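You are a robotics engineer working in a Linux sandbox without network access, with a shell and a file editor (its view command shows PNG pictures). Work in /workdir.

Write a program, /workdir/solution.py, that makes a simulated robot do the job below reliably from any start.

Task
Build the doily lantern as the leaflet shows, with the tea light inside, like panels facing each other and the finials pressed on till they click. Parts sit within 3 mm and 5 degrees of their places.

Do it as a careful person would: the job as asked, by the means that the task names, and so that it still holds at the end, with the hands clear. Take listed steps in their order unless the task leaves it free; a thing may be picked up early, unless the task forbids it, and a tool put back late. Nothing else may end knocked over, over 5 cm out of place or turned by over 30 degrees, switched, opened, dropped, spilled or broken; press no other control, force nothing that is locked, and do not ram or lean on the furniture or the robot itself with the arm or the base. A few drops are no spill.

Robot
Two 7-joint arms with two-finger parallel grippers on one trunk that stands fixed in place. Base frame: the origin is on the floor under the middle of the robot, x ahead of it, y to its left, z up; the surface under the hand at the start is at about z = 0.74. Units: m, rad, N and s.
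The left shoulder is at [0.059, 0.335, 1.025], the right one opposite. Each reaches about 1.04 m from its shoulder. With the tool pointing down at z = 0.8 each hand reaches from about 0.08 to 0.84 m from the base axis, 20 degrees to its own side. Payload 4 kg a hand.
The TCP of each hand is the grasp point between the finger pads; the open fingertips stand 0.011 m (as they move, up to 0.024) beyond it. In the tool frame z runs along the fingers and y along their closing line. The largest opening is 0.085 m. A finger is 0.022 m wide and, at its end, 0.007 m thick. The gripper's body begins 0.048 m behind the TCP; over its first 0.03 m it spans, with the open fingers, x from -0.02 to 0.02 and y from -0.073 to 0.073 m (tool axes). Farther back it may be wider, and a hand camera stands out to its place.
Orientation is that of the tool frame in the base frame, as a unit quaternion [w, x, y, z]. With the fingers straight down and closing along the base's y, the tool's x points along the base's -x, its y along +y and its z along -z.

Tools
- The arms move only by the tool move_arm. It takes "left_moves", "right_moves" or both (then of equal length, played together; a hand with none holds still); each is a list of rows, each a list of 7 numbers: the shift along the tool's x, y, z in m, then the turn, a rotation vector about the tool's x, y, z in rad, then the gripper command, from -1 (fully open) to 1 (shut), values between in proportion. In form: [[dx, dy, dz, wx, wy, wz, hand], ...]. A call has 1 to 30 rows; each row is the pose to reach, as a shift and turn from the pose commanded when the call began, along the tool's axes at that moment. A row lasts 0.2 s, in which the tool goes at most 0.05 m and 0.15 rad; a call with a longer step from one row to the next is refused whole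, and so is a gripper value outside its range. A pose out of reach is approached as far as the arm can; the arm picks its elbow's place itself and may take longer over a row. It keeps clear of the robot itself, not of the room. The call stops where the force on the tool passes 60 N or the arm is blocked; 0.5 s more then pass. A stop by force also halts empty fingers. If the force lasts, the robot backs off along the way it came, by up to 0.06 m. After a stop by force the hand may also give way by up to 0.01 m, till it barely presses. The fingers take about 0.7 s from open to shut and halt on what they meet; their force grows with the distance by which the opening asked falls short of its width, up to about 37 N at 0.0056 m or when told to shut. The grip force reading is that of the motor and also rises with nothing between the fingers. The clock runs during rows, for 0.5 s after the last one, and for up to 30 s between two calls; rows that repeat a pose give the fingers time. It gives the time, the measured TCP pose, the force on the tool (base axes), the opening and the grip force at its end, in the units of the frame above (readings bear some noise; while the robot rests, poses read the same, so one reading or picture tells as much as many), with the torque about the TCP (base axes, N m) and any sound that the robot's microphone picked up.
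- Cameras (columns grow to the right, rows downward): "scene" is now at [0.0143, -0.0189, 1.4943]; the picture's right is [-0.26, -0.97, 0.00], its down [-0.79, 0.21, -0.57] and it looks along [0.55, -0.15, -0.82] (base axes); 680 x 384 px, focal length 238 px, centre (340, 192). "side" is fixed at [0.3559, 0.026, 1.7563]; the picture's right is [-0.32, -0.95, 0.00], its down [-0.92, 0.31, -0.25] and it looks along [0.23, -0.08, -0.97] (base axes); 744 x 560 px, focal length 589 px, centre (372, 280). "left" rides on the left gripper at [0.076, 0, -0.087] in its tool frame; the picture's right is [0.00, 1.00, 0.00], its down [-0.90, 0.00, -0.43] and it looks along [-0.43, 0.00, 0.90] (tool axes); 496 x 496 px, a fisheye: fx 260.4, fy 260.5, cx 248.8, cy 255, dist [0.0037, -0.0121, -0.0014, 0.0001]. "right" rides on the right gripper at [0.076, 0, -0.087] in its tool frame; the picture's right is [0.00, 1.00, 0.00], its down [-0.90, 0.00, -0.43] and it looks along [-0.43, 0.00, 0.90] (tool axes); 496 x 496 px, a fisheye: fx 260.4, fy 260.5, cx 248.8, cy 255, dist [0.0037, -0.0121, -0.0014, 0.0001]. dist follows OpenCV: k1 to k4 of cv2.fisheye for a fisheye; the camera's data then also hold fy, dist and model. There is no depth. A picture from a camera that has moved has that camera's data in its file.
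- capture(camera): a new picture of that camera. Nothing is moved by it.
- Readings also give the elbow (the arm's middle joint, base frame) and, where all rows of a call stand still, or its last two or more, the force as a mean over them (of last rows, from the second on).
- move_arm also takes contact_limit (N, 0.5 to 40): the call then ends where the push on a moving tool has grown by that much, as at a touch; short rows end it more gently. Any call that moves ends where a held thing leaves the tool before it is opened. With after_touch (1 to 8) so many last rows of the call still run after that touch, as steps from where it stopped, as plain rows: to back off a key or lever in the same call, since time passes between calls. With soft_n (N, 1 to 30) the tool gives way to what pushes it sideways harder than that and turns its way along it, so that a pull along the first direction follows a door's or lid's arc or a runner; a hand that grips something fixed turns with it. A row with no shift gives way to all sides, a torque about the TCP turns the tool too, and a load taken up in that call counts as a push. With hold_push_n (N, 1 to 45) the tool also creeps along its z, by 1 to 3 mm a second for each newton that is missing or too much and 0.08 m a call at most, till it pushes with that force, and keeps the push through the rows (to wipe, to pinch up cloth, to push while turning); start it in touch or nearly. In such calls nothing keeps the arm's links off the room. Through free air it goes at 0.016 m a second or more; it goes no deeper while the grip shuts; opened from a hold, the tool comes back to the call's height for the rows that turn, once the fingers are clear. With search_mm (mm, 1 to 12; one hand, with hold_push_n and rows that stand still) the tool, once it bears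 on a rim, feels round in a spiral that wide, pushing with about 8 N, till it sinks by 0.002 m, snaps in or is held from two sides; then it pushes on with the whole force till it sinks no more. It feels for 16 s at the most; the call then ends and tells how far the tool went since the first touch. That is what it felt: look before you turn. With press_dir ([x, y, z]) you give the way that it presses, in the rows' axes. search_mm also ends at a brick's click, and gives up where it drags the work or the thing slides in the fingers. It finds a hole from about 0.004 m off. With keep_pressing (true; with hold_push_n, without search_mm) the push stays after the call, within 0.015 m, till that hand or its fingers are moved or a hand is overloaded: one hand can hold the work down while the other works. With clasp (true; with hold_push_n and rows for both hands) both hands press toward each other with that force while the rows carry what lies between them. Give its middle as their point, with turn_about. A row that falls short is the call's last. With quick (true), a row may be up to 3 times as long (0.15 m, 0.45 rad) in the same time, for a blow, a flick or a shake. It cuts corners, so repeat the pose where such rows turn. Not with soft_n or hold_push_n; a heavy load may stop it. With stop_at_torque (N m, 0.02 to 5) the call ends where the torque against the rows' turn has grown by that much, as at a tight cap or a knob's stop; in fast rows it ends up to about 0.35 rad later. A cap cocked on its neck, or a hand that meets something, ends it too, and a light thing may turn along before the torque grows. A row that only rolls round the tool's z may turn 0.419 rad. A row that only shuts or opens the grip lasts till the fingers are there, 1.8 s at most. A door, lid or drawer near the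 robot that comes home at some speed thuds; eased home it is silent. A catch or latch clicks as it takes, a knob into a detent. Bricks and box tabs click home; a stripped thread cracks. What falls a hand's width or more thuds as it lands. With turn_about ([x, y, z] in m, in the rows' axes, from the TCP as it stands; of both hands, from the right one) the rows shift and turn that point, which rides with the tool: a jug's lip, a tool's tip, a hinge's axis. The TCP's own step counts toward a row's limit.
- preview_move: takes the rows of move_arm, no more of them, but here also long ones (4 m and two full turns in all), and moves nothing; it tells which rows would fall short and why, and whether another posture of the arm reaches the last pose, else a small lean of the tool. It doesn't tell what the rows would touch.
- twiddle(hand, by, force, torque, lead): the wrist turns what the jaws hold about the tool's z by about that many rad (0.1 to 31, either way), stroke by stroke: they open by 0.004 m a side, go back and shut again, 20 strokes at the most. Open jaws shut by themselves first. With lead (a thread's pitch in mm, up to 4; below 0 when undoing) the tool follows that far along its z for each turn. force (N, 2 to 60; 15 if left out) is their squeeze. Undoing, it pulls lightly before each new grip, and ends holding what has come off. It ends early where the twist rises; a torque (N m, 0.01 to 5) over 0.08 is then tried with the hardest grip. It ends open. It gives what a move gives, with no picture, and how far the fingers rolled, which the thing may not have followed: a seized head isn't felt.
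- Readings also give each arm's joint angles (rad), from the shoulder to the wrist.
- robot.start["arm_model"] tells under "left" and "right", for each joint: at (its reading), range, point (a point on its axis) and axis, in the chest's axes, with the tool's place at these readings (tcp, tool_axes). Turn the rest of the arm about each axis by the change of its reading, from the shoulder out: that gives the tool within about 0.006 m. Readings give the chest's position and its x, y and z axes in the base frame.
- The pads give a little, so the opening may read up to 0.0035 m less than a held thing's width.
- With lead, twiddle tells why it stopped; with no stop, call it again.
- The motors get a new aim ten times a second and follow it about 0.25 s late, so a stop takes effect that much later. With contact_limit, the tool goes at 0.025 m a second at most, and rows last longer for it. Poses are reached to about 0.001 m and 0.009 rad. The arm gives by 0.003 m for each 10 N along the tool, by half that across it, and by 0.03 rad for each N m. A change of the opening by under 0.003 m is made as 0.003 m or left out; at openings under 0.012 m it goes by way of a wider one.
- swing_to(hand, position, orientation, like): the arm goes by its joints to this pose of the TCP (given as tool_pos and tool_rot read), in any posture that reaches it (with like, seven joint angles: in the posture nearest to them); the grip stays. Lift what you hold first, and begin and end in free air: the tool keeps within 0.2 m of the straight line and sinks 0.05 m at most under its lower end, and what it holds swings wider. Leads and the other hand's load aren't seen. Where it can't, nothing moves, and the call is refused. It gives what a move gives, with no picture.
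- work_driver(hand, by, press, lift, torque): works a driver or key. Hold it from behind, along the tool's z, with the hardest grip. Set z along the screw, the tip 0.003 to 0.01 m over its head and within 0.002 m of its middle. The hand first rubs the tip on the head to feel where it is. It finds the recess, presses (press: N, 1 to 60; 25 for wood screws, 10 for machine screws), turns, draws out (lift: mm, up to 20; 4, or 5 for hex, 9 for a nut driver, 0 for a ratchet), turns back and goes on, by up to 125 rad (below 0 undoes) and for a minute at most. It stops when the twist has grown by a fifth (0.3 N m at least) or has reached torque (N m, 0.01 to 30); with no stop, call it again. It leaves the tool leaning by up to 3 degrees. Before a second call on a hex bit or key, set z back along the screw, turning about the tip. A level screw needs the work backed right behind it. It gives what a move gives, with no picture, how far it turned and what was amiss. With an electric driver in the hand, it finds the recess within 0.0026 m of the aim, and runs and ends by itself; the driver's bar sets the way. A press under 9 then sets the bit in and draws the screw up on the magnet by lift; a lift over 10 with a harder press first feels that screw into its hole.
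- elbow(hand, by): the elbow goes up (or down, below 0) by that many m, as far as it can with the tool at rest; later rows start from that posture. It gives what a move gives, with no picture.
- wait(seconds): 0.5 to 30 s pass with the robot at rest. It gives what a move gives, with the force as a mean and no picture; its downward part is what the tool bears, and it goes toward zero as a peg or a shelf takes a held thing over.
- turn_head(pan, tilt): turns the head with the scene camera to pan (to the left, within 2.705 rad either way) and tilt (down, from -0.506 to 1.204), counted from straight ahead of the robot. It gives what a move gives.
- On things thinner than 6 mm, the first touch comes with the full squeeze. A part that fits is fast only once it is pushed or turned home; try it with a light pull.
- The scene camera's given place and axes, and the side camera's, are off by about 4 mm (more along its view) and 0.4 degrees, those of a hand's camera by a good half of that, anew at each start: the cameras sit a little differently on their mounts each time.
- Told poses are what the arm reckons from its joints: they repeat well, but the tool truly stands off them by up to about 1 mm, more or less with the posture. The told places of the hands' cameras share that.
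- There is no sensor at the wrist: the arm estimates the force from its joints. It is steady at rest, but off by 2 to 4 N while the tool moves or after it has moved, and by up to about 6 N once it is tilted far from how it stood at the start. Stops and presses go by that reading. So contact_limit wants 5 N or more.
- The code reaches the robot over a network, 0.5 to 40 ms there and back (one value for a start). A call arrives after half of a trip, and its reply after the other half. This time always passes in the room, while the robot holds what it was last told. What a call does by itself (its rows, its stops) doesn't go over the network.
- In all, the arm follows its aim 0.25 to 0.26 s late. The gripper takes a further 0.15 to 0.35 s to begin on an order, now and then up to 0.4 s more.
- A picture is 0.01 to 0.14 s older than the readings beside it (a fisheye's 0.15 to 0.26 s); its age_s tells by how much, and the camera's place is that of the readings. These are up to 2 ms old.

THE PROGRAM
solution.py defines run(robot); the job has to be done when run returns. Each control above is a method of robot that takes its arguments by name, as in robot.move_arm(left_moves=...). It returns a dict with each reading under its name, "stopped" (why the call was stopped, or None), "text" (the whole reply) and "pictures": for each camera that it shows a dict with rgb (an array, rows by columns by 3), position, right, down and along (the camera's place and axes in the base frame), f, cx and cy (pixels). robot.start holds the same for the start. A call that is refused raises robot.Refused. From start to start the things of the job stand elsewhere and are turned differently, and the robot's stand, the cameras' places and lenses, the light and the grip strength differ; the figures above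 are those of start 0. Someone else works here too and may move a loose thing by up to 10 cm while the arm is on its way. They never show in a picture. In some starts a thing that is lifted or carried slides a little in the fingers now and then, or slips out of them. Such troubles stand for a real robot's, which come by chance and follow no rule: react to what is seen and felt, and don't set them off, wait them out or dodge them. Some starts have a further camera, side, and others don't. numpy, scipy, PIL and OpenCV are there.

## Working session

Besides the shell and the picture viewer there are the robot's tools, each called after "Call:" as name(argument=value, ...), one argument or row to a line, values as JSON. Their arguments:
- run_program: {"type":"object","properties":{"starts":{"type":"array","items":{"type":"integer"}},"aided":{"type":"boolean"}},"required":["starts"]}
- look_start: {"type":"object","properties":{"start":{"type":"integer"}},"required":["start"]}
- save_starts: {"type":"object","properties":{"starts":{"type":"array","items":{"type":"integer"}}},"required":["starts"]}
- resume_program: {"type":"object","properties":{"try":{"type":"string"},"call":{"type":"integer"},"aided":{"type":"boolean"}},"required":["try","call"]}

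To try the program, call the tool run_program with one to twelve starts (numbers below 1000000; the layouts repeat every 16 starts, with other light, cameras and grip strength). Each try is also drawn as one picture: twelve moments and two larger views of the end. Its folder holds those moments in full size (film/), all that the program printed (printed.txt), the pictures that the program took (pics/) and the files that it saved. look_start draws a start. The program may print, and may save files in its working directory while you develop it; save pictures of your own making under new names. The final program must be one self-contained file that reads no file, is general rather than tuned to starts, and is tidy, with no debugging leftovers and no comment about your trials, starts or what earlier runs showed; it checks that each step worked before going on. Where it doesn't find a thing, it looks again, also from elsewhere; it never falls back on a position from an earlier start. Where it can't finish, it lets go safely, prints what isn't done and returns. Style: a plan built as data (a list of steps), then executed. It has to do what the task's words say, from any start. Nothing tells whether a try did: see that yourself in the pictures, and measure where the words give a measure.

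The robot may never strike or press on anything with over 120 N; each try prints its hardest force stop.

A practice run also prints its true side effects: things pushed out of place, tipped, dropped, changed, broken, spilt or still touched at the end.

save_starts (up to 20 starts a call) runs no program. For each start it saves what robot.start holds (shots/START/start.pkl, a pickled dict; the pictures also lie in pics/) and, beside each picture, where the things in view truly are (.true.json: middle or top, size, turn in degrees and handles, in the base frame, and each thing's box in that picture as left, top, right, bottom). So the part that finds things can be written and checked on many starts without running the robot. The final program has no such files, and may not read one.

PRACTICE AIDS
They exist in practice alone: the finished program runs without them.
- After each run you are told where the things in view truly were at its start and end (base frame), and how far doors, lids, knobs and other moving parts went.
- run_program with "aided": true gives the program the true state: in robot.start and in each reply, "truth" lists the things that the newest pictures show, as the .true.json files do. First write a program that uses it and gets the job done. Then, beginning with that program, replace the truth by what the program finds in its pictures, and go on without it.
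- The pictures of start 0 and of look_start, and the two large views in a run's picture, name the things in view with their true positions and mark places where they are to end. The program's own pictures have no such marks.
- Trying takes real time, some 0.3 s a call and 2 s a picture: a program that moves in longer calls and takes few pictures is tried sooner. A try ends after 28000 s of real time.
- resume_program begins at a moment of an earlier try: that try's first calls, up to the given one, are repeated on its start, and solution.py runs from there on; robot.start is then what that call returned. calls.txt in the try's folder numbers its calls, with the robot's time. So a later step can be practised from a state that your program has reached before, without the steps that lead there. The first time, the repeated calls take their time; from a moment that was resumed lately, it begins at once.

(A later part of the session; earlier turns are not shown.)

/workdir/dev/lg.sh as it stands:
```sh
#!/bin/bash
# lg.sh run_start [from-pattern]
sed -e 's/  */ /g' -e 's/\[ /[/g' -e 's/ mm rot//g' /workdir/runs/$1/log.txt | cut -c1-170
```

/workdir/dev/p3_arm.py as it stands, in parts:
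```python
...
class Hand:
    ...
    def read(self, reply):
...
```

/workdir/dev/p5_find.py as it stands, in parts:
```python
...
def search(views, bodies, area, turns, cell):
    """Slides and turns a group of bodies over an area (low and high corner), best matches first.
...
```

```bash
cd /workdir/dev; cat p7_grips.py p9_plan.py
```

```text
# ---------------------------------------------------------------- grips and the choice among them

class Grip:
    """Where the tool stands on a part: its fingertips reach depth past the origin of a frame on the part.

    A grip on a round handle has turns about the part's axis at which it holds as well.
    """

    def __init__(self, frame, depth, width, opening, cost=0.0, turns=()):
        self.width, self.opening, self.widths, self.cost, self.turns = width, opening, (width, opening), cost, turns
        self.local = frame @ pose(EZ * (depth - tip_length(width)))


def on_axis(height, azimuth, tilt):
    return pose(EZ * height) @ tool_axes(azimuth * DEG, tilt * DEG)


def end_grip(tilt, lowest, width, opening, cost=0.0, turns=()):
    """A grip from above whose lowest pad corner is at a given height of the part."""
    aside = .006 * np.clip(tilt / 24, -1, 1)
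    frame = on_axis(lowest + (PAD - abs(aside)) * abs(np.sin(tilt * DEG)), 0, tilt) @ pose(-EX * aside)
    return Grip(frame, 0, width, opening, cost + (tilt / 20) ** 2, turns)


def side_grips(azimuths, tilt, reach, lowest, *sizes):
    """Slanting grips that can take a part as it lies, since the pads go no more than reach past its axis."""
    s, c = np.sin(tilt * DEG), np.cos(tilt * DEG)
    depth = (reach - PAD * abs(c)) / s
    return [Grip(on_axis(lowest + depth * c + PAD * s, azimuth, sign * tilt), depth, *sizes)
            for azimuth in azimuths for sign in (1, -1)]


def post_sides(tilt, lowest, cost):
    return side_grips((0, 90, 180, 270), tilt, .0065, lowest, .018, .034, cost)


def panel_faces(x, z, tilts, depth, cost):
    """Grips on a panel's faces, for which the fingers come over a point of its outline."""
    return [Grip(pose(EX * x) @ on_axis(z, azimuth, sign * tilt), depth, .003, .018, cost)
            for tilt in tilts for azimuth, sign in ((0, 1), (180, -1))]


def panel_edges(height, tilt, skew, cost):
    """Pinches across a panel's width, for which the fingertips reach only to the middle of its thickness."""
    s, c = np.sin(skew * DEG), np.cos(skew * DEG)
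    depth = .041 * s - PAD / np.tan(tilt * DEG)
    return [Grip(on_axis(height, 90 + way * skew, sign * tilt), depth, .082 * c + .0032 * s, OPEN, cost)
            for sign in (1, -1) for way in ((1, -1) if skew else (1,))]


def finial_sides(tilt, lowest, cost):
    return side_grips([0], tilt, .0067, lowest, .0158, .032, cost)


GRIPS = {
    'base': [end_grip(tilt, DECK + .001, .0436, .062, turns=spins(24)) for tilt in (-24, -16, -8, 0, 8, 16, 24)],
    'tea light': [end_grip(tilt, .0085, .038, .056) for tilt in (-32, -24, -16, -8, 0, 8, 16, 24, 32)],
    'post': [Grip(on_axis(.1235, azimuth, tilt), depth, .018, .034, cost + ((tilt - 15) / 40) ** 2)
             for azimuth in (0, 90, 180, 270) for tilt in (-52, -40, -25, -10, 5, 18, 30, 40, 52)
             for depth, cost in ((.022, 0), (.008, .6))],
    **dict.fromkeys(PANELS, [Grip(on_axis(PANEL_HEIGHT, 0, tilt), .022, .003, .018, ((tilt - 5) / 25) ** 2)
                             for tilt in (-30, -15, 0, 10, 20, 30)]),
    'roof': [end_grip(tilt, .029, .022, .040, turns=spins(24)) for tilt in (-36, -24, -12, 0, 12, 24, 36)],
    'finial': finial_sides(80, -.002, 0) + finial_sides(70, -.002, 0) + finial_sides(58, -.004, .2)
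    + finial_sides(45, -.005, .4) + finial_sides(32, -.004, .2)
    + [end_grip(tilt, .002, .0158, .032, .3) for tilt in (-16, 0, 16)],
}
PICKING_GRIPS = {
    'base': [],
    'tea light': [Grip(on_axis(.0075, 0, sign * tilt), .007, .038, .056, abs(tilt - 140) / 30)
                  for tilt in (95, 115, 135, 155) for sign in (1, -1)]
    + [Grip(pose(EZ * .0085) @ turn(EX, side * DEG) @ DOWN, -.006, .017, .034, .4) for side in (90, -90)],
    'roof': [Grip(pose((-.064, y, .0035)) @ turn(EX, side * DEG) @ tool_axes(0, (90 + tilt) * DEG), .02, .007, .026,
                  abs(tilt) / 60 + 8 * abs(y)) for y in (0, -.035, .035) for tilt in (0, -30, 30) for side in (90, -90)],
    'post': [grip for tilt in (90, 65, 115, 40, 140) for lowest in (.045, .025, .004, .07)
             for grip in post_sides(tilt, lowest, abs(tilt - 90) / 80 + 8 * abs(lowest - .045))],
    **dict.fromkeys(PANELS, panel_faces(-.041, .0545, (90, 65), .02, 0) + panel_faces(-.041, .095, (90, 115), .012, .3)
                    + panel_faces(-.039, .107, (30, 45, 60), .02, .1) + panel_faces(-.028, .109, (0, -30), .012, .3)
                    + panel_faces(0, .109, (0, 25), .009, .5)
                    + [grip for height in (.04, .015, .06) for tilt, skew in ((90, 0), (70, 0), (50, 0), (90, 12), (90, 24))
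                       for grip in panel_edges(height, tilt, skew, .6 + (90 - tilt) / 30 + skew / 20 + 8 * abs(height - .04))]),
    'finial': [grip for tilt in (90, 102, 115, 130, 145) for grip in finial_sides(tilt, -.003, (tilt - 90) / 100)]
    + finial_sides(64, .0005, .6)
    + [Grip(pose(EZ * .011) @ turn(EX, a * DEG) @ DOWN @ pose(EX * x), .004, .022, .038, .8)
       for a in (90, -90) for x in (-.005, .005)],
}
FLIPS = spins(2) + [about(EZ * PANEL_HEIGHT / 2, turn(axis, np.pi)) for axis in (EX, EY)]
SYMMETRY = {'base': spins(4), 'roof': spins(4), 'tea light': spins(24), 'finial': spins(24), 'post': spins(1),
            **dict.fromkeys(PANELS, FLIPS)}
RISE = {'base': .03, 'tea light': .045, 'post': .055, 'roof': .035, 'finial': .035, **dict.fromkeys(PANELS, .04)}


class Reach:
    """A way for a hand to be at a part: the tool's pose, the part's turn, and the pose and posture before that."""

    def __init__(self, cost=np.inf, T=None, spin=None, before=None, q=None):
        self.cost, self.T, self.spin, self.before, self.q = cost, T, spin, before, q


def above(tool, height):
    """The pose from which the fingers come down square to their closing line."""
    return shifted(tool, unit(EZ - tool[2, 1] * tool[:3, 1]) * height)


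def fingertip(point, R):
    """The pose of a shut hand, turned as R, whose lowest edge is at a point."""
    corners = apply(R, grid((-PAD, PAD), (-.0075, .0075), tip_length(0)))
    return pose(point - corners[corners[:, 2] < corners[:, 2].min() + SKIN].mean(0), R)


def touch_points(body, pull):
    """Costs and points at which a fingertip can draw a part along from on top, or push a round one from behind."""
    T, shape, aside, rolls = body.T, body.shape, np.cross(EZ, unit(pull)), body.name in ('finial', 'tea light')
    for step in np.vstack([np.eye(3), -np.eye(3), np.zeros(3)]) * np.ptp(shape.corners, axis=0) * .3:
        over = apply(T, shape.middle + step) + EZ * .2
        top = over - EZ * min(cast([(shape, T)], over, -EZ[None])[0][0], 1)
        if top[2] > TABLE:
            off = top - body.middle
            yield 2 * rolls + 10 * (top[2] - TABLE) + 5 * norm(off) + 200 * (off @ aside) ** 2, top, True
    foot = np.r_[body.middle[:2], apply(T, shape.corners)[:, 2].min() + .003]
    for offset in (0, .004, -.004, .008, -.008, .012, -.012) if rolls else ():
        yield 30 * abs(offset), foot + aside * offset, False


def behind(tool, body, pull):
    """The pose from which a shut hand, going along a pull, pushes a part that it would overlap at tool; or None."""
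    starts = [shifted(tool, -unit(pull) * back) for back in (0, *np.arange(.015, .07, .004))]
    apart = lambda T: box_distance(apply(inv(T) @ body.T, body.shape.skin), hand_boxes(0)).min()
    return next((T for T in starts if apart(T) > .004), None) if apart(tool) < -.003 else None


def reach(space, T, hold, widths, turns, rise, approach=raised):
    """The best way to have a part at T, turned in one of the ways given, with the tool at hold on it."""
    best, slant = Reach(), .15 if len(turns) > 4 else .87
    if len(turns) > 4 and norm(T[2, :2]) > .1:
        turns = [turn(EZ, heading(T[2, :2])) @ spin for spin in turns]
    for spin in turns:
        tool = T @ spin @ hold
        if tool[2, 2] < 0.1 and abs(tool[2, 1]) < slant:
            cost, q = space.posture([approach(tool, rise), tool], widths)
            if cost < best.cost:
                best = Reach(cost, tool, spin, approach(tool, rise), q)
    return best
# ---------------------------------------------------------------- the job

LANTERN = Shape(box(.064, .064, (0, .167), BROWN, edged=False), box(.011, .011, (.167, .186), BRASS, edged=False))
ROOM_AROUND = {'finial': (.045, .10), 'tea light': (.025, .04), 'roof': (.02, .05)}
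TRIES = 8


class Builder(Handler):
    """The steps of the job. Each can be called again after it has run into trouble."""

    def __init__(self, robot):
        super().__init__(Scene(Rig(robot)))
        self.site, self.lost = None, []

    def site_cost(self, T):
        cost = norm((T[:2, 3] - (.49, -.06)) / (.07, .12)) ** 2 + (wrap(heading(T[:, 0]), np.pi / 2) / (25 * DEG)) ** 2
        for body in self.loose(but=self.scene.base):
            room = room_around(LANTERN, T, body)
            least, wish = ROOM_AROUND.get(body.name, (.045, .08))
            cost += 1.5 * np.clip((wish - room) / (wish - least), 0, 1)
            if room < least:
                cost += {'finial': 1, 'tea light': 3, 'roof': 6}.get(body.name, 100)
        return cost

    def clear_places(self, body, T):
        """Poses on the table with room all round for a part that rests as it does at T, the nearest first."""
        others, lantern, places = self.loose(but=body), Body('lantern', LANTERN, self.site), []
        for x, y, _ in grid(np.arange(.36, .70, .02), np.arange(-.48, .12, .02), 0):
            middle = apply(T, body.shape.middle)
            place = shifted(T, (x - middle[0], y - middle[1], 0))
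            room = min(room_around(body.shape, place, lantern) - .10, *[room_around(body.shape, place, b) for b in others])
            if room > .02:
                places.append((.3 * norm(middle[:2] - (x, y)) + np.hypot(x - .5, (y + .2) / 2) - 5 * min(room, .055), place))
        chosen = []
        for _, place in sorted(places, key=first):
            if all(gap(place, other)[0] > .05 for other in chosen):
                chosen.append(place)
        return chosen[:4]

    def table_seats(self, body, T):
        """Seats on the table for a part that has lain at T. A post is stood up if possible, a panel never."""
        rest = at_rest(body.shape, T)
        attitudes = [(pose(np.r_[rest[:2, 3], TABLE]), spins(12))] if body.name == 'post' else []
        attitudes += [(rest, None)] if lean(rest) > 1 or body.name not in ('post', *PANELS) else []
        return [Seat(body.name, place, turns=turns) for T, turns in attitudes for place in self.clear_places(body, T)]

    def shift(self, body, seats):
        """Moves a part to the first of these seats that can be reached; says whether there was one."""
        for seat in seats:
            choice = self.choose([body], seat, GRIPS[body.name] + PICKING_GRIPS[body.name])
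            if choice:
                self.take(*choice)
                self.put(choice[0], seat)
                return True
        return False

    def put_aside(self, hand):
        """Puts the load back where it came from, or else on the table."""
        body = hand.load
        for seat in [body.slot or body.origin, body.origin] + self.table_seats(body, body.origin.T):
            if self.way_to_put(hand, seat, hand.grip, inv(body.local)).q is not None:
                return self.put(hand, seat)
        raise Trouble(f'the {body.name} cannot be put down')

    def cramped(self, body):
        """Whether a part lies in the lantern's way, or could hardly be taken once the lantern stands beside it."""
        room = room_around(LANTERN, self.site, body)
        if body.name != 'finial' or not ROOM_AROUND['finial'][0] < room < .12:
            return room < ROOM_AROUND[body.name][0]
        gone = [body, self.scene.base] + self.scene.named('roof', 'tea light')
        spaces = [Space(self.scene, hand, gone, parked=True, extra=[Body('lantern', LANTERN, self.site)])
                  for hand in self.hands]
        return all(self.way_to_take(space.hand, body, grip, space)[0].cost > 1.5
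                   for space in spaces for grip in GRIPS['finial'][:6])

    # ---- the steps

    def survey(self):
        self.scene.survey()

    def choose_site(self):
        base = self.scene.base
        sites = [pose(p) for p in grid(np.arange(.41, .62, .015), np.arange(-.30, .08, .015), TABLE)]
        self.site = min([(self.site_cost(base.T) - 2, base.T)] + [(self.site_cost(T), T) for T in sites], key=first)[1]
        log('site', show(base.T), self.site_cost(base.T), '->', show(self.site), self.site_cost(self.site))

    def make_room(self):
        for body in self.loose(but=self.scene.base):
            if body.name in ROOM_AROUND and self.cramped(body):
                self.shift(body, self.table_seats(body, body.T))

    def site_base(self):
        base = self.scene.base
        distance, angle = min((gap(base.T @ spin, self.site) for spin in SYMMETRY['base']), key=lambda g: g[1])
        if distance > .015 or angle > .1 or lean(base.T) > DEG:
            roomy = all(room_around(LANTERN, self.site, b) > .008 for b in self.loose(but=base))
            if not (roomy and self.shift(base, [Seat('base', self.site)])) and lean(base.T) > DEG:
                self.drag(base)
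                raise Trouble('the base does not lie flat')
        base.local = self.site = flat_pose(*base.T[:2, 3], TABLE, wrap(heading(base.T[:, 0]), np.pi / 2))

    def install(self, name, quarter):
        """Fills one seat of the lantern; returns the part that sits in it."""
        base = self.scene.base
        local, entry, hover = SEATS[name]
        seat, parts = Seat(name, turn(EZ, quarter * np.pi / 2) @ local, base, entry, hover), self.scene.named(name)
        for body in parts:
            if body.parent is base and gap(body.T, seat.T)[0] < .01:
                return body
        spare = [b for b in parts if b.parent is not base]
        fallen = [b for b in spare if b.parent is None and b.origin and (b.slot or not b.seat or b.seat.parent)]
        hand = next((hand for hand in self.hands if hand.load), None) or self.fetch(fallen or spare, seat)
        body, self.rig.clicks = hand.load, 0
        self.put(hand, seat)
        return body

    def fetch(self, parts, seat):
        """Gets one of the parts into a hand that can bring it to the seat; returns that hand.

        A part that lies awkwardly is passed from hand to hand, laid down elsewhere or dragged out first.
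        """
        name, loose = seat.name, [b for b in parts if b.parent is None]
        passed = name != 'finial'
        for limit in (3, 4, np.inf, np.inf, np.inf):
            choice = self.choose(parts, seat, GRIPS[name], limit)
            if choice:
                self.take(*choice)
                return choice[0]
            choice = passed and loose and self.choose(loose, None, PICKING_GRIPS[name], limit)
            if choice:
                self.take(*choice)
                self.hand_over(choice[0], seat)
                return choice[0].other
            if loose and (passed or not any(self.shift(b, self.table_seats(b, b.T)) for b in loose)) and limit > 3:
                self.drag(loose[0])
        raise Trouble(f'no {name} can be brought to its place')

    def cap(self, quarter):
        finial = self.install('finial', quarter)
        if not self.rig.clicks:
            self.press(finial)

    def finish(self):
        for hand in self.hands:
            hand.open_to(OPEN)
            park(self.scene, hand)

    def recover(self, trouble):
        """Finds again what went astray, and frees the hands unless their load can still be used."""
        if isinstance(trouble, Astray) and trouble.body not in self.lost:
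            self.lost.append(trouble.body)
        for hand in self.hands:
            if hand.T[2, 3] < 1.0:
                hand.rise(.06)
        while self.lost:
            self.scene.refind(self.lost[0])
            self.lost.pop(0)
        for hand in self.hands:
            if hand.load and not (isinstance(trouble, Astray) and hand.load.seat and hand.load.seat.parent is self.scene.base):
                self.put_aside(hand)

    def give_up(self):
        """Puts down what is held, if need be right below the hand, and takes the hands away."""
        for hand in self.hands:
            with contextlib.suppress(Trouble):
                if hand.load:
                    self.put_aside(hand)
            with contextlib.suppress(Trouble):
                if hand.load:
                    hand.move(raised(hand.aim, TABLE - hand.aim[2, 3]), step=.005, contact_limit=6)
                    self.let_go(hand, hand.load.T)
        with contextlib.suppress(Trouble):
            self.finish()

    def perform(self, action, arguments):
        trouble, self.tried = None, []
        for _ in range(TRIES):
            try:
                if trouble:
                    self.recover(trouble)
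                return action(self, *arguments)
            except Trouble as error:
                trouble = error.with_traceback(None)
                log('TROUBLE', trouble)
        raise trouble


PLAN = [('find the parts', Builder.survey),
        ('choose where to build', Builder.choose_site),
        ('make room for the base', Builder.make_room),
        ('set the base within reach', Builder.site_base),
        ('make room round the base', Builder.make_room),
        ('put the tea light in the ring', Builder.install, 'tea light', 0),
        *[('stand a post in its socket', Builder.install, 'post', k) for k in (1, 2, 0, 3)],
        *[('slide in a pink panel', Builder.install, 'pink panel', k) for k in (1, 3)],
        *[('slide in a blue panel', Builder.install, 'blue panel', k) for k in (0, 2)],
        ('lay the roof on the pins', Builder.install, 'roof', 0),
        *[('press on a finial', Builder.cap, k) for k in (1, 2, 0, 3)],
        ('take the hands away', Builder.finish)]


def run(robot):
    builder = Builder(robot)
    for k, (title, action, *arguments) in enumerate(PLAN):
        log('==', title)
        try:
            builder.perform(action, arguments)
        except Trouble as trouble:
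            builder.give_up()
            print(f'Stopped, because {trouble}. Not done:', '; '.join(step[0] for step in PLAN[k:]))
            return
```

```bash
cd /workdir/dev; cat p8_build.py
```

```text
# ---------------------------------------------------------------- taking parts and putting them in

class Seat(Body):
    """A place for a part, which waits at the height hover above it and slides in from the height entry."""

    def __init__(self, name, local, parent=None, entry=0.0, hover=.035, turns=None):
        super().__init__(name, SHAPES[name], local, parent)
        self.entry, self.hover, self.turns = entry, hover, turns or SYMMETRY[name]


SEATS = {'tea light': (pose((0, 0, DECK)), .0074, .04), 'post': (pose((-PITCH, -PITCH, .008)), .020, .045),
         **dict.fromkeys(PANELS, (pose((0, -PITCH, DECK)), .110, .15)), 'roof': (pose((0, 0, .138)), .0193, .045),
         'finial': (pose((-PITCH, -PITCH, .145)), .0123, .035)}
MOUTHS = {'tea light': circle(.023, .001), 'post': border(.011, .011, .002), 'roof': border(.05, .05, .011),
          **dict.fromkeys(PANELS, grid((-.039, .039), 0, (.003, .015))), 'finial': grid(0, 0, (-.002, .002, .006, .024))}
PECKS = [np.zeros(2)] * 2 + [np.array([np.cos(2.4 * k), np.sin(2.4 * k)]) * 0.4 * MM * np.sqrt(k) for k in range(1, 23)]
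MEETING_PLACES = [(x, y, z) for z in (.9, 1.0) for x, y in ((.55, 0), (.5, -.15), (.5, .15), (.65, -.1), (.42, 0))]
BACK = pose(-EZ * .05)
FINGER_LEANS = [tool_axes(0, tilt * DEG) for tilt in (0, 25, -25, -40, 40)] + [DOWN @ turn(EX, a * DEG) for a in (45, -45)]


def room_around(shape, T, body):
    """The distance on the table between a shape at T and a body."""
    frame = flat_pose(*T[:2, 3], 0, heading(T[:, np.abs(T[2, :3]).argmin()]))
    corners = apply(inv(frame) @ T, shape.corners)
    outline = np.array([[corners.min(0) - EZ, corners.max(0) + EZ]])
    return box_distance(apply(inv(frame) @ body.T, body.shape.skin), outline)[0]


def grip_spread(body, slide=1.9, swing=2.6):
    """The spread of a held body, which can slide and swing between the pads but hardly across them."""
    return spread((slide, .4, slide), (.6, swing, .6), body.local)


def slips(body):
    """Poses to which a held part may have slid or swung between the pads."""
    tool = body.parent.T
    closing, pads = tool[:3, 1], apply(tool, EZ * .012)
    aside = unit(np.cross(closing, EZ))
    moves = [pose(-EZ * d) for d in (-.008, .006, .012, .018)] + [pose(aside * d) for d in (-.008, .008)]
    return [move @ body.T for move in moves + [about(pads, turn(closing, a * DEG)) for a in (-12, -6, 6, 12)]]


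class Handler:
    """Takes parts and puts them into seats or on the table."""

    def __init__(self, scene):
        self.scene, self.rig, self.hands = scene, scene.rig, list(scene.rig.hands.values())
        self.tried, self.random = [], np.random.default_rng(0)

    def way_to_take(self, hand, body, grip, space=None):
        """The way to a part, and the tool's pose on that part once it is held."""
        space = space or Space(self.scene, hand, [body], parked=True)
        way = reach(space, body.T, grip.local, grip.widths, grip.turns or SYMMETRY[body.name], RISE[body.name], above)
        return way, way.spin @ grip.local if way.q is not None and grip.turns else grip.local

    def way_to_put(self, hand, seat, grip, hold, space=None):
        return reach(space or Space(self.scene, hand, parked=True), seat.T, hold, grip.widths, seat.turns, seat.hover)

    def choose(self, bodies, seat, grips, limit=np.inf):
        """The best hand, part and grip for a seat, or only for picking up, or None. Tried ones count for less."""
        best, least = None, limit
        for hand in self.hands:
            spaces = {b: Space(self.scene, hand, [b], parked=True) for b in bodies}
            for grip in sorted(grips, key=lambda g: g.cost):
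                cost = grip.cost + .4 * self.tried.count((hand, grip)) + .1 * [h for h, _ in self.tried].count(hand)
                if cost < least:
                    way, hold, body = min((self.way_to_take(hand, b, grip, spaces[b]) + (b,) for b in bodies),
                                          key=lambda option: option[0].cost)
                    cost += way.cost
                    if cost < least and seat:
                        cost += self.way_to_put(hand, seat, grip, hold, spaces[body]).cost
                    if cost < least:
                        best, least = (hand, body, grip), cost
        log('choose', bodies and bodies[0].name, best and (best[0].name, grips.index(best[2])), round(least, 2))
        return best

    def take(self, hand, body, grip):
        scene, rise = self.scene, RISE[body.name]
        way, hold = self.way_to_take(hand, body, grip)
        self.tried.append((hand, grip))
        hand.open_to(grip.opening)
        travel(scene, hand, way.before, way.q)
        scene.confirm(self.rig.look(hand.name), body)
        tool, rack = body.T @ way.spin @ grip.local, body.parent
        if gap(tool, way.T)[1] > 12 * DEG:
            raise Trouble(f'the {body.name} lies another way round')
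        hand.move(above(tool, rise - .005))
        if grip.opening == OPEN and not hand.move(above(tool, .007), step=.005, contact_limit=8):
            hand.settle(above(tool, .007), tool[:3, 3])
            tool = above(hand.aim, -.007)
        if hand.move(tool, step=.005, contact_limit=8) and hand.T[2, 3] > tool[2, 3] + .002:
            hand.move(above(tool, rise))
            raise Astray(body.lineage()[-1], 'was in the way of the fingers')
        if grip.opening == OPEN:
            hand.move(above(tool, -.005), step=.001, contact_limit=5)
            log('  table', show(inv(tool) @ hand.T), hand.force)
        if not self.shut(hand, grip):
            hand.move(above(tool, rise))
            raise Astray(body.lineage()[-1], 'was missed by the grip')
        if rack:
            body.slot = Seat(body.name, levelled(body.local), rack, rack.shape.corners[:, 2].max() - RACK_FLOOR, rise)
        body.origin, body.seat = body.slot if rack else Seat(body.name, at_rest(body.shape, body.T)), None
        hand.load, body.parent, body.local = body, hand, inv(hold)
        if rack:
            self.draw_out(hand, body.slot)
        else:
            hand.move(raised(tool, .02), step=.005)
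        hand.move(raised(hand.aim, rise - .02), step=.015)
        for _ in range(6):
            if Space(scene, hand).box_gaps(body.T, body.shape.boxes).min() < .004:
                hand.rise(.025)

    def shut(self, hand, grip):
        """Closes the fingers for a grip; opens them again unless they meet the width expected."""
        least, most = (.072, .0835) if grip.opening == OPEN else (max(grip.width - .0035, .0012), grip.width + .0015)
        hand.open_to(max(grip.width - .006, 0))
        hand.stay(2)
        hand.grip, hand.held_width = grip, hand.width
        if least < hand.width < most and hand.width > max(grip.width - .005, 0):
            return True
        hand.open_to(grip.opening)
        return False

    def meeting(self, giver, grip, hold):
        """The way to a place in the air where the other hand can get to hold on the load, both hands forming a V."""
        scene, body, own, best = self.scene, giver.load, inv(giver.load.local), Reach()
        apart = box_distance(apply(inv(hold) @ own, hand_skin(round(giver.width, 2))), hand_boxes(grip.opening)).min()
        if apart < .007:
            return best
        down, across = unit(own[:3, 2] + hold[:3, 2]), unit(own[:3, 2] - hold[:3, 2])
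        level = pose(R=np.diag([giver.side, -giver.side, -1]) @ [np.cross(across, down), across, down])
        spaces = [Space(scene, hand, parked=True) for hand in (giver, giver.other)]
        for place, yaw, pitch, roll in itertools.product(MEETING_PLACES, (0, 30, -30), (0, -30), (0, 20, -20)):
            cost = 200 * max(.015 - apart, 0) + 3 * (place[2] - .9) + (abs(yaw) + abs(pitch) + abs(roll)) / 200
            T = (pose(place) @ turn(EZ, yaw * DEG) @ turn(EY, pitch * DEG) @ turn(EX, roll * DEG) @ level
                 @ pose(-body.shape.middle))
            if cost < best.cost and spaces[0].box_gaps(T, body.shape.boxes).min() > .025:
                effort, q = spaces[0].posture([T @ own @ BACK, T @ own], giver.grip.widths, .008)
                if cost + effort < best.cost:
                    elbow = giver.kinematics.forward(q[None])[0][0, 3]
                    space = Space(scene, giver.other, [body], beside=(T @ own, elbow))
                    cost += effort + space.posture([T @ hold @ BACK, T @ hold], grip.widths, .004)[0]
                    if cost < best.cost:
                        best = Reach(cost, T @ own, None, T @ own @ BACK, q)
        return best

    def hand_over(self, giver, seat):
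        """Passes the load to the other hand, in a grip with which that can bring it to the seat."""
        scene, body, taker, options = self.scene, giver.load, giver.other, []
        grips = [(g.cost + self.way_to_put(taker, seat, g, g.local).cost, g) for g in GRIPS[body.name]]
        for cost, grip in sorted(grips, key=first):
            for hold in [spin @ grip.local for spin in grip.turns or SYMMETRY[body.name]]:
                if cost < min([np.inf] + [option[0] - .5 for option in options]):
                    way = self.meeting(giver, grip, hold)
                    options.append((cost + way.cost, way, grip, hold))
        cost, way, grip, hold = min(options + [(np.inf, None, None, None)], key=first)
        if cost == np.inf:
            raise Trouble(f'the {body.name} cannot be passed to the other hand')
        log('meeting', taker.name, GRIPS[body.name].index(grip), round(cost, 2), way.T[:3, 3], len(options))
        taker.open_to(grip.opening)
        travel(scene, giver, way.before, way.q)
        giver.move(way.T, step=.02)
        tool = body.T @ hold
        q = Space(scene, taker, [body]).posture([tool @ BACK, tool], grip.widths)[1]
        if q is None or not try_routes(scene, taker, tool @ BACK, q):
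            raise Trouble(f'the {taker.name} hand cannot get to the {body.name}')
        views, held = self.rig.look(taker.name, giver.name), body.local
        skewed = [body.T @ turn(EZ, a * DEG) for a in (0, -20, -10, 10, 20)]
        scene.best_fit(views, body, skewed + slips(body), spread(3, 4))
        found = share(fit(views, {body: spread(2, 3), views[1]: spread(1.2, .2)}, scene.bodies, reaches=(3, 2)), body)
        log('  in hand %.2f' % found, show(inv(held) @ body.local), groove_turn(views, body, scene.bodies) if body.name == 'post' else '')
        if found < .4:
            body.local = held
            raise Trouble(f'the {body.name} is not held as it should be')
        tool = body.T @ hold
        taker.move(tool @ BACK)
        blocked = taker.move(tool, step=.005, contact_limit=8) and gap(taker.T, tool)[0] > .003
        if blocked or not self.shut(taker, grip):
            taker.move(tool @ BACK)
            raise Trouble(f'the {taker.name} hand missed the {body.name}')
        giver.load, taker.load, body.parent, body.local = None, body, taker, inv(hold)
        giver.open_to(giver.grip.opening)
        giver.move(giver.aim @ BACK, step=.008, contact_limit=10)

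    def pulls(self, body):
        """Costs and level shifts that would take a part to a freer place without running it into anything."""
        T, shape, others, points = body.T, body.shape, self.loose(but=body), self.scene.surroundings(body)
        jam = lambda d: box_distance(apply(inv(shifted(T, d)), points), shape.boxes).min()
        nearest = min(others, key=lambda other: room_around(shape, T, other))
        for spin, length in itertools.product(spins(16), (.05, .09, .13)):
            d = (levelled(nearest.T) @ spin)[:3, 0] * length
            if all(jam(s * d) > min(jam(0 * d), 0) - .002 for s in (.1, .25, .5, .75, 1)):
                room = min([.06] + [room_around(shape, shifted(T, d), other) for other in others])
                remote = norm((body.middle + d)[:2] - (.52, -.1))
                yield 10 * remote ** 2 - 10 * room + 2 * length + .15 * self.random.random(), d

    def way_to_drag(self, body):
        """The hand, its way to the part, the pose at which it ends, and whether it draws the part from on top."""
        spaces = [Space(self.scene, hand, [body], parked=True) for hand in self.hands]
        options = [(cost + extra + lean(R @ DOWN) + .01 * k, pull, turn(EZ, heading(pull)) @ spin @ R, point, on_top)
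                   for cost, pull in self.pulls(body) for extra, point, on_top in touch_points(body, pull)
                   for k, spin in enumerate(spins(8)) for R in FINGER_LEANS]
        best, least = None, np.inf
        for cost, pull, R, point, on_top in sorted(options, key=first):
            if cost + .6 > least:
                break
            tool = fingertip(point, R)
            start, end = tool if on_top else behind(tool, body, pull), shifted(tool, pull)
            for space in [] if start is None or spaces[0].box_gaps(start, hand_boxes(0)).min() < -.002 else spaces:
                effort, q = space.posture([raised(start, .04), end, blend(start, end, .5), start], [0], -.002 * on_top)
                if cost + effort < least:
                    least = cost + effort
                    best = space.hand, Reach(least, start, None, raised(start, .04), q), end, on_top
        if not best:
            raise Trouble(f'the {body.name} cannot be reached')
        return best

    def drag(self, body):
        """Brings a part that cannot be gripped to a freer place with the tip of a shut hand."""
        hand, way, end, on_top = self.way_to_drag(body)
        pull = (end - way.T)[:3, 3]
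        log('drag', hand.name, pull, on_top, show(way.T), way.cost)
        hand.open_to(0)
        travel(self.scene, hand, way.before, way.q)
        hand.move(raised(way.T, .006), step=.005, contact_limit=8)
        hand.move(raised(way.T, -.012 if on_top else 0), step=.002, contact_limit=6)
        if on_top:
            hand.move(hand.aim, hand.aim, hand.aim, shifted(hand.aim, pull), step=.005, hold_push_n=7,
                      press_dir=[float(v) for v in -hand.aim[2, :3]])
        else:
            hand.move(shifted(hand.aim, pull), step=.003, contact_limit=8)
        log('  dragged', (hand.T - way.T)[:3, 3], hand.force)
        body.put(shifted(body.T, (hand.T - way.T)[:3, 3] * (1, 1, 0)))
        hand.rise(.06)
        self.scene.refind(body)

    def loose(self, but):
        return [b for b in self.scene.bodies if b.parent is None and b is not but]

    def draw_out(self, hand, slot):
        """Lifts the load out of its slot, leaning it a little inward so that it cannot wedge and take the rack along."""
        body, rack, pivot = hand.load, slot.parent, apply(slot.T, EZ * slot.entry / 2)
        inward = unit((rack.T[:3, 3] - pivot) * (1, 1, 0))
        for angle in (1.2, -.5, 2.5):
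            axis = (hand.aim @ body.local)[:3, 2]
            start = about(pivot, rotation(np.cross(axis, EZ + inward * angle * DEG))) @ hand.aim
            hand.move(start, raised(start, .02), step=.003)
            if self.scene.stayed(self.rig.look(hand.name), rack, pivot, .02):
                return
            hand.move(start, step=.002, contact_limit=8)
        self.let_go(hand, slot.T, rack)
        raise Astray(rack, f'came along with a {body.name}')

    def let_go(self, hand, T, parent=None):
        body, hand.load = hand.load, None
        hand.open_to(hand.grip.opening)
        body.put(T, parent)
        hand.rise(RISE[body.name])

    def put(self, hand, seat):
        """Carries the load to a seat and leaves it there."""
        body = hand.load
        way = self.way_to_put(hand, seat, hand.grip, inv(body.local))
        if way.q is None:
            raise Trouble(f'the {body.name} cannot be brought to its place')
        body.seat = seat
        travel(self.scene, hand, way.before, way.q)
        if seat.parent:
            self.insert(hand, seat, way.spin)
        else:
            self.lay(hand, seat.T @ way.spin)

    def lay(self, hand, T):
        body = hand.load
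        tool = T @ inv(body.local)
        hand.move(raised(tool, .008), step=.005, contact_limit=10)
        hand.move(raised(tool, -.001), step=.002, contact_limit=8)
        self.let_go(hand, T)
        self.scene.confirm(self.rig.look(hand.name), body)

    def watch(self, hand, seat):
        """Brings the other hand's camera to where it sees the seat from aside; returns the cameras to use."""
        other, points = hand.other, apply(raised(seat.T, seat.entry), MOUTHS[seat.name])
        space = Space(self.scene, other, sinking=seat.hover)
        own = unit(np.cross(hand.T[:3, 1], EZ))
        other.open_to(OPEN)
        for _, _, T, q in self.scene.viewpoints(other, points, np.arange(0, 360, 20) * DEG, (.2, .25, .3), (20, 35, 50),
                                                space, lambda eye: 2 * (unit(eye - points.mean(0)) @ own) ** 2):
            if try_routes(self.scene, other, T, q):
                return hand.name, other.name
        log('no watcher')
        return hand.name,

    def measure(self, hand, carrier, cameras, thorough):
        """Measures the held part against the thing that it goes into, and what stands in that."""
        scene, body, riders = self.scene, hand.load, self.scene.riders(carrier)
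        views, reaches = self.rig.look(*cameras), (6, 4, 2.5, 2) if thorough else (4, 2.5, 2)
        posts = [b for b in riders if b.name == 'post' and carrier is scene.base]
        for post in posts:
            post.local = post.seat.local
        free = {body: grip_spread(body), carrier: spread((2, 2, .7), (.1, .1, 1))}
        free.update({v: spread(1.2, .2) for v in views[1:]})
        free.update({p: spread((.3, .3, .1), (.15, .15, .7)) for p in posts})
        held, stood, anchors = body.local, carrier.T, [b for b in riders if b not in posts]
        tally = fit(views, free, scene.bodies, anchors, reaches)
        if share(tally, carrier, *riders) < LEAST_SHARE:
            carrier.put(stood)
            body.local = held
            raise Astray(carrier, 'is not where it was')
        if thorough:
            unmoved = body.local
            slid = scene.best_fit(views, body, slips(body), grip_spread(body, 3.4, 3.6))
            log('  slips %.2f %.2f' % (share(tally, body), slid), show(inv(unmoved) @ body.local))
            if slid > share(tally, body) + (.12 if body.name == 'finial' else .04):
                tally = fit(views, free, scene.bodies, anchors, (2.5, 2))
            else:
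                body.local = unmoved
        log('  measure', body.name, '%.2f' % share(tally, body), show(inv(held) @ body.local), '| %.2f' % share(tally, carrier, *riders), show(inv(stood) @ carrier.T))

    def mouth(self, seat):
        """The pose of a seat, moved along with the posts that flank or carry it."""
        posts = [p for p in self.scene.named('post') if p.parent is seat.parent is self.scene.base]
        tops = [(apply(p.T, EZ * POST_LENGTH), apply(p.seat.T, EZ * POST_LENGTH)) for p in posts]
        shifts = [true - ideal for true, ideal in tops if norm((ideal - seat.T[:3, 3])[:2]) < .07]
        return shifted(seat.T, np.mean(shifts, 0) * (1, 1, 0)) if shifts and seat.name != 'post' else seat.T

    def insert(self, hand, seat, spin):
        """Lines the load up by sight, pecks round the mouth of the seat till it enters, and lowers it home."""
        body, entry, entered = hand.load, seat.entry, 0
        target = lambda height: raised(self.mouth(seat) @ spin @ inv(body.local), height)
        height = lambda: body.T[2, 3] - seat.T[2, 3]
        cameras = self.watch(hand, seat)
        self.measure(hand, seat.parent, cameras, True)
        hand.move(target(seat.hover - .01))
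        if hand.move(target(entry + .004), step=.004, contact_limit=8) and height() > entry + .005:
            body.put(raised(body.T, entry - height()), hand)
            hand.move(raised(hand.aim, .005), step=.005)
        for attempt, peck in enumerate(PECKS):
            if attempt % 3 == 0 or attempt == 1:
                self.measure(hand, seat.parent, cameras, attempt % 6 == 1)
            start = shifted(target(entry + .0025), seat.T[:3, :2] @ peck)
            hand.settle(start, apply(start @ body.local, np.zeros(3)))
            start = hand.aim
            hand.move(raised(start, -.008), step=.0015, contact_limit=6)
            log('  peck', seat.name, attempt, show(inv(self.mouth(seat)) @ body.T @ inv(spin)), hand.force)
            if height() < entry - .003:
                for limit in (8, 12, 18):
                    left = height()
                    if left > (.006 if seat.name == 'finial' else .0018):
                        hand.move(raised(hand.aim, -left - .002), step=.004 if left > .01 else .002, contact_limit=limit)
                log('  lowered', seat.name, attempt, show(inv(seat.T) @ body.T @ inv(spin)), hand.force)
                entered += height() < min(entry - .006, .025)
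                if height() < (.009 if seat.name == 'finial' else .003) or entered > 1:
                    break
            hand.move(raised(start, .0015), step=.005)
        else:
            hand.move(target(seat.hover), step=.01)
            raise Trouble(f'the {seat.name} would not go in')
        self.let_go(hand, seat.T @ spin, seat.parent)
        self.check_seated(body, self.rig.look(*cameras))

    def check_seated(self, body, views):
        scene, ideal = self.scene, body.local
        free = {body: spread((1, 1, 2), (1, 1, 2)), **{v: spread(1, .15) for v in views}}
        others = [b for b in scene.riders(body.parent) if b is not body]
        found = share(fit(views, free, scene.bodies, [body.parent] + others, (4, 2.5, 2)), body)
        log('  placed', body.name, '%.2f' % found, show(inv(ideal) @ body.local), groove_turn(views, body, scene.bodies) if body.name == 'post' else '')
        off, body.local = gap(ideal, body.local)[0], ideal
        if body.name != 'finial' and (found < .45 or off > .003):
            raise Astray(body, 'does not sit in its place')

    def press(self, finial):
        """Presses a finial down with one fingertip of a shut hand until it clicks."""
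        scene = self.scene
        hold = pose((0, 0, .022)) @ DOWN @ pose((0, .0035, -tip_length(0)))
        ways = [(reach(Space(scene, hand, [finial], parked=True), finial.T, hold, [0], spins(12), .035), hand)
                for hand in self.hands]
        way, hand = min(ways, key=lambda option: option[0].cost + 2 * norm(option[1].T[:3, 3] - finial.middle))
        if way.q is None:
            raise Trouble('a finial cannot be reached from above')
        hand.open_to(0)
        travel(scene, hand, way.before, way.q)
        for force in (22, 32, 45):
            hand.move(raised(way.T, .008), step=.005, contact_limit=8)
            touched = hand.move(raised(way.T, -.005), step=.0015, contact_limit=6)
            log('  touch', show(inv(way.T) @ hand.T), hand.force)
            if touched:
                hand.stay(8, hold_push_n=force)
                log('  press', force, show(inv(way.T) @ hand.T), hand.force, self.rig.clicks)
            hand.move(raised(hand.aim, .008), step=.004)
            if self.rig.clicks or not touched:
                break
        hand.move(way.before, step=.01)
        if not self.rig.clicks:
            raise Astray(finial, 'did not click')
```

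```bash
cd /workdir/dev; cat trace.py ed.py; python -c "import pyflakes" 2>&1; python -c "import pylint" 2>&1; python --version; for r in 019 023 024 026; do for d in ../runs/${r}_start*; do ./lg.sh $(basename $d) | grep TROUBLE | sed 's/.*TROUBLE//' | head -1; done; done | sort | uniq -c | sort -rn
```

```text
import pickle, time as _time
_n=[0]
def _wrap_rig():
    call,look=Rig.call,Rig.look
    def c(self,control,**a):
        ag=''
        if control=='swing_to':
            H=self.hands[a['hand']]; J,_,TT=H.kinematics.forward(np.linspace(H.q,a['like'],12))
            G=np.array([armgap(H,T,j[3]) for T,j in zip(TT,J)])
            ag='armgap min %s end %s'%((G.min(0)*1000).round().astype(int).tolist(),(G[-1]*1000).round().astype(int).tolist())
        try: r=call(self,control,**a)
        except Exception as e:
            _n[0]+=0; open('trace.txt','a').write('REFUSED %s %s %s %s\n'%(control,str(e)[:400],ag,np.round(a.get('position',0),3))); raise
        _n[0]+=1
        h=a.get('hand') or ('left' if 'left_moves' in a else 'right')
        rows=a.get(h+'_moves'); opt={k:v for k,v in a.items() if 'moves' not in k and k not in('hand','position','orientation','like')}
        std=('time_s','left_','right_','chest','head pan','left joints','right joints','stops so far')
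        extra=[l for l in r['text'].split('\n') if not l.startswith(std)]
        s='#%d t=%.0f %s %s %s %s -> p=%s F=%s w=%.1f g=%s %s'%(_n[0],r['time_s'],h[0].upper(),control[:5],('n%d d=%s'%(len(rows),(np.array(rows[-1][:3])*1000).round(1).tolist())) if rows else '',opt or '',
            (np.array(r[h+'_tool_pos'])*1000).round(1).tolist(),r[h+'_ft_force'],r[h+'_width']*1000,r[h+'_grasp_force'],' | '.join(extra)[:260]+ag)
        open('trace.txt','a').write(s+'\n'); self.last=r
        if VERBOSE[0]: print(s)
        return r
    def l(self,*cams):
        told={n:h.T.copy() for n,h in self.hands.items()}
        vs=look(self,*cams)
        for v in vs:
            _n[0]+=1; v.id=_n[0]
            d=dict(v.__dict__); d['rgb']=d['rgb'].astype(np.uint8); d['mount']=v.mount.local.copy(); d['readT']=told
            for k in list(d):
                if k in('image','linear','classes','nearest','known','remote','rims'): del d[k]
            d['bodies']=[(b.name,b.seen_at(v),b.held) for b in _scene[0].bodies if b.name in SHAPES] if _scene else []
            pickle.dump(d,open('v%03d_%s.pkl'%(_n[0],v.camera),'wb')); open('trace.txt','a').write('#%d look %s\n'%(_n[0],v.camera))
        return vs
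    Rig.call,Rig.look=c,l
VERBOSE=[False]
_wrap_rig()
def show(T): return '%s mm rot %s'%((T[:3,3]*1000).round(2),(rotvec(T)/DEG).round(2))
np.set_printoptions(precision=3,suppress=True,linewidth=200)
def log(*a):
    s=' '.join(map(str,a)); open('trace.txt','a').write('LOG '+s+'\n'); open('log.txt','a').write('[%d %.0fs] '%(_n[0],_time.process_time())+s+'\n')
_scene=[]
_si=Scene.__init__
def _init(self,rig): _si(self,rig); _scene.append(self)
Scene.__init__=_init
def armgap(H,T,elbow):
    def pts(h,T,e):
        l=np.vstack([arm_line(h,T,e),apply(T,[EZ*.0])]); return [np.linspace(a,b,8) for a,b in zip(l,l[1:])]
    A,B=pts(H,T,elbow),pts(H.other,H.other.T,H.other.elbow)
    d=lambda a,b: norm(np.vstack(a)[:,None]-np.vstack(b)).min()
    return [d(A[:3],B[:3]),d(A[3:],B[:3]),d(A[:3],B[3:]),d(A[3:],B[3:])]

def sub(f,a,b,n=1):
    s=open(f).read(); assert s.count(a)>=1,(f,a); assert n!=1 or s.count(a)==1,(f,a,s.count(a)); open(f,'w').write(s.replace(a,b))
def between(f,a,b,new):
    s=open(f).read(); i=s.index(a); j=s.index(b,i) if b else len(s); open(f,'w').write(s[:i]+new+s[j:])
Traceback (most recent call last):
  File "<string>", line 1, in <module>
    import pyflakes
ModuleNotFoundError: No module named 'pyflakes'
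Traceback (most recent call last):
  File "<string>", line 1, in <module>
    import pylint
ModuleNotFoundError: No module named 'pylint'
Python 3.13.15
      3  the blue panel slipped out of the fingers
      3  no finial can be brought to its place
      2  the tea light is not where it was
      1  the roof was missed by the grip
      1  the post slipped out of the fingers
      1  the pink panel slipped out of the fingers
      1  the pink panel does not sit in its place
      1  the finial slipped out of the fingers
      1  the finial is not where it was
      1  the base slipped out of the fingers
      1  the base is not where it was
```

View /workdir/runs/026_start39/film.png

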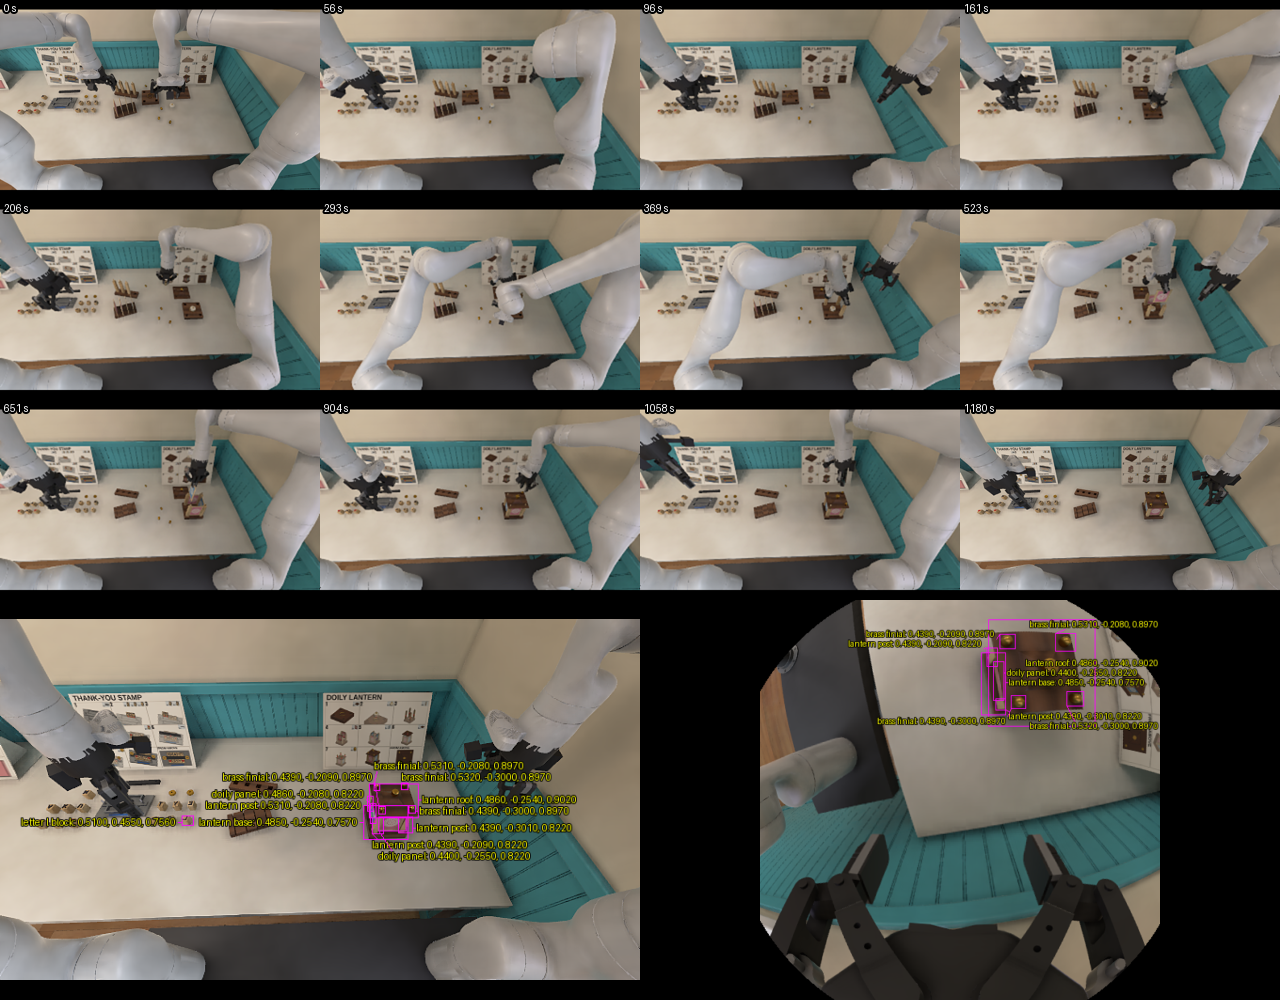

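```bash
cd /workdir/dev; mkdir -p bak5; cp p*.py bak5/
cat > final.py <<'E'
"""final.py [out]: concatenates the parts without log lines, then lints."""
import re, sys, ast, builtins
parts='p0_math p1_shape p1b_parts p2_view p3_arm p4_space p5_find p6_scene p7_grips p8_build p9_plan'.split()
src='\n\n\n'.join(open(f'/workdir/dev/{p}.py').read().strip('\n') for p in parts)+'\n'
src=''.join(l for l in src.splitlines(True) if not re.match(r'\s*log\(',l) and not l.rstrip().endswith('# dev'))
out=sys.argv[1] if len(sys.argv)>1 else '/tmp/final.py'
open(out,'w').write(src)
lines=src.split('\n'); tree=ast.parse(src)
print(len(lines),'lines')
for i,l in enumerate(lines,1):
    if len(l)>120: print('LONG',i,len(l),l.strip()[:70])
    if re.search(r'\b(log|show|open|pickle)\(',l) and 'np.log' not in l: print('DEV',i,l.strip())
top={}
for n in tree.body:
    if isinstance(n,(ast.FunctionDef,ast.ClassDef)): top[n.name]=n.lineno
    elif isinstance(n,ast.Assign):
        for t in n.targets:
            for m in ast.walk(t):
                if isinstance(m,ast.Name): top[m.id]=n.lineno
    elif isinstance(n,(ast.Import,ast.ImportFrom)):
        for a in n.names: top[a.asname or a.name]=n.lineno
loads=[n.id for n in ast.walk(tree) if isinstance(n,ast.Name) and isinstance(n.ctx,ast.Load)]
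attrs=[n.attr for n in ast.walk(tree) if isinstance(n,ast.Attribute) and isinstance(n.ctx,ast.Load)]
for k in top:
    if k not in loads and k!='run': print('UNUSED top',k)
for c in tree.body:
    if isinstance(c,ast.ClassDef):
        for f in c.body:
            if isinstance(f,ast.FunctionDef) and f.name not in attrs and not f.name.startswith('__'): print('UNUSED method',c.name,f.name)
for a in {n.attr for n in ast.walk(tree) if isinstance(n,ast.Attribute) and isinstance(n.ctx,ast.Store)}-set(attrs): print('UNUSED attr',a)
funcs=[n for n in tree.body if isinstance(n,ast.FunctionDef)]+[f for c in tree.body if isinstance(c,ast.ClassDef) for f in c.body if isinstance(f,ast.FunctionDef)]
for f in funcs:
    st={n.id for n in ast.walk(f) if isinstance(n,ast.Name) and isinstance(n.ctx,ast.Store)}|{n.arg for n in ast.walk(f) if isinstance(n,ast.arg)}|{n.name for n in ast.walk(f) if isinstance(n,ast.FunctionDef) and n is not f}|{n.name for n in ast.walk(f) if isinstance(n,ast.ExceptHandler) and n.name}
    ld={n.id for n in ast.walk(f) if isinstance(n,ast.Name) and isinstance(n.ctx,ast.Load)}
    for k in st-ld-{'_','self'}: print('UNUSED local',f.name,k)
    for k in st&(set(top)|set(dir(builtins)))-{'_'}: print('SHADOW',f.name,k)
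    for k in ld-st-set(top)-set(dir(builtins)): print('UNDEFINED',f.name,k)
print('no docstring:',[f.name for f in funcs if not ast.get_docstring(f) and f.end_lineno-f.lineno>9 and f.name!='__init__'])
E
python final.py
```

```text
2330 lines
LONG 1111 122 """How far the views agree that the points have a wanted colour, withi
LONG 1526 126 found = self.locate(views[:3] + close if area is not DROP_AREA else vi
LONG 1666 121 abs(tilt) / 60 + 8 * abs(y)) for y in (0, -.035, .035) for tilt in (0,
LONG 1672 124 + [grip for height in (.04, .015, .06) for tilt, skew in ((90, 0), (70
LONG 1673 128 for grip in panel_edges(height, tilt, skew, .6 + (90 - tilt) / 30 + sk
LONG 1752 121 **dict.fromkeys(PANELS, grid((-.039, .039), 0, (.003, .015))), 'finial
LONG 1756 123 FINGER_LEANS = [tool_axes(0, tilt * DEG) for tilt in (0, 25, -25, -40,
LONG 1973 121 """Lifts the load out of its slot, leaning it a little inward so that 
LONG 2078 121 hand.move(raised(hand.aim, -left - .002), step=.004 if left > .01 else
LONG 2152 123 room = min(room_around(body.shape, place, lantern) - .10, *[room_aroun
LONG 2154 125 places.append((.3 * norm(middle[:2] - (x, y)) + np.hypot(x - .5, (y + 
LONG 2279 127 if hand.load and not (isinstance(trouble, Astray) and hand.load.seat a
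UNUSED attr camera
UNUSED attr solids
UNUSED attr force
SHADOW find_edges reach
SHADOW find_edges grid
SHADOW fit reach
UNUSED local search score
SHADOW side_grips reach
UNUSED local run title
SHADOW __init__ face
SHADOW rays grid
SHADOW move first
SHADOW clearance behind
UNUSED local viewpoints eye
UNUSED local confirm before
SHADOW refind reach
no docstring: ['identify', 'take']
```

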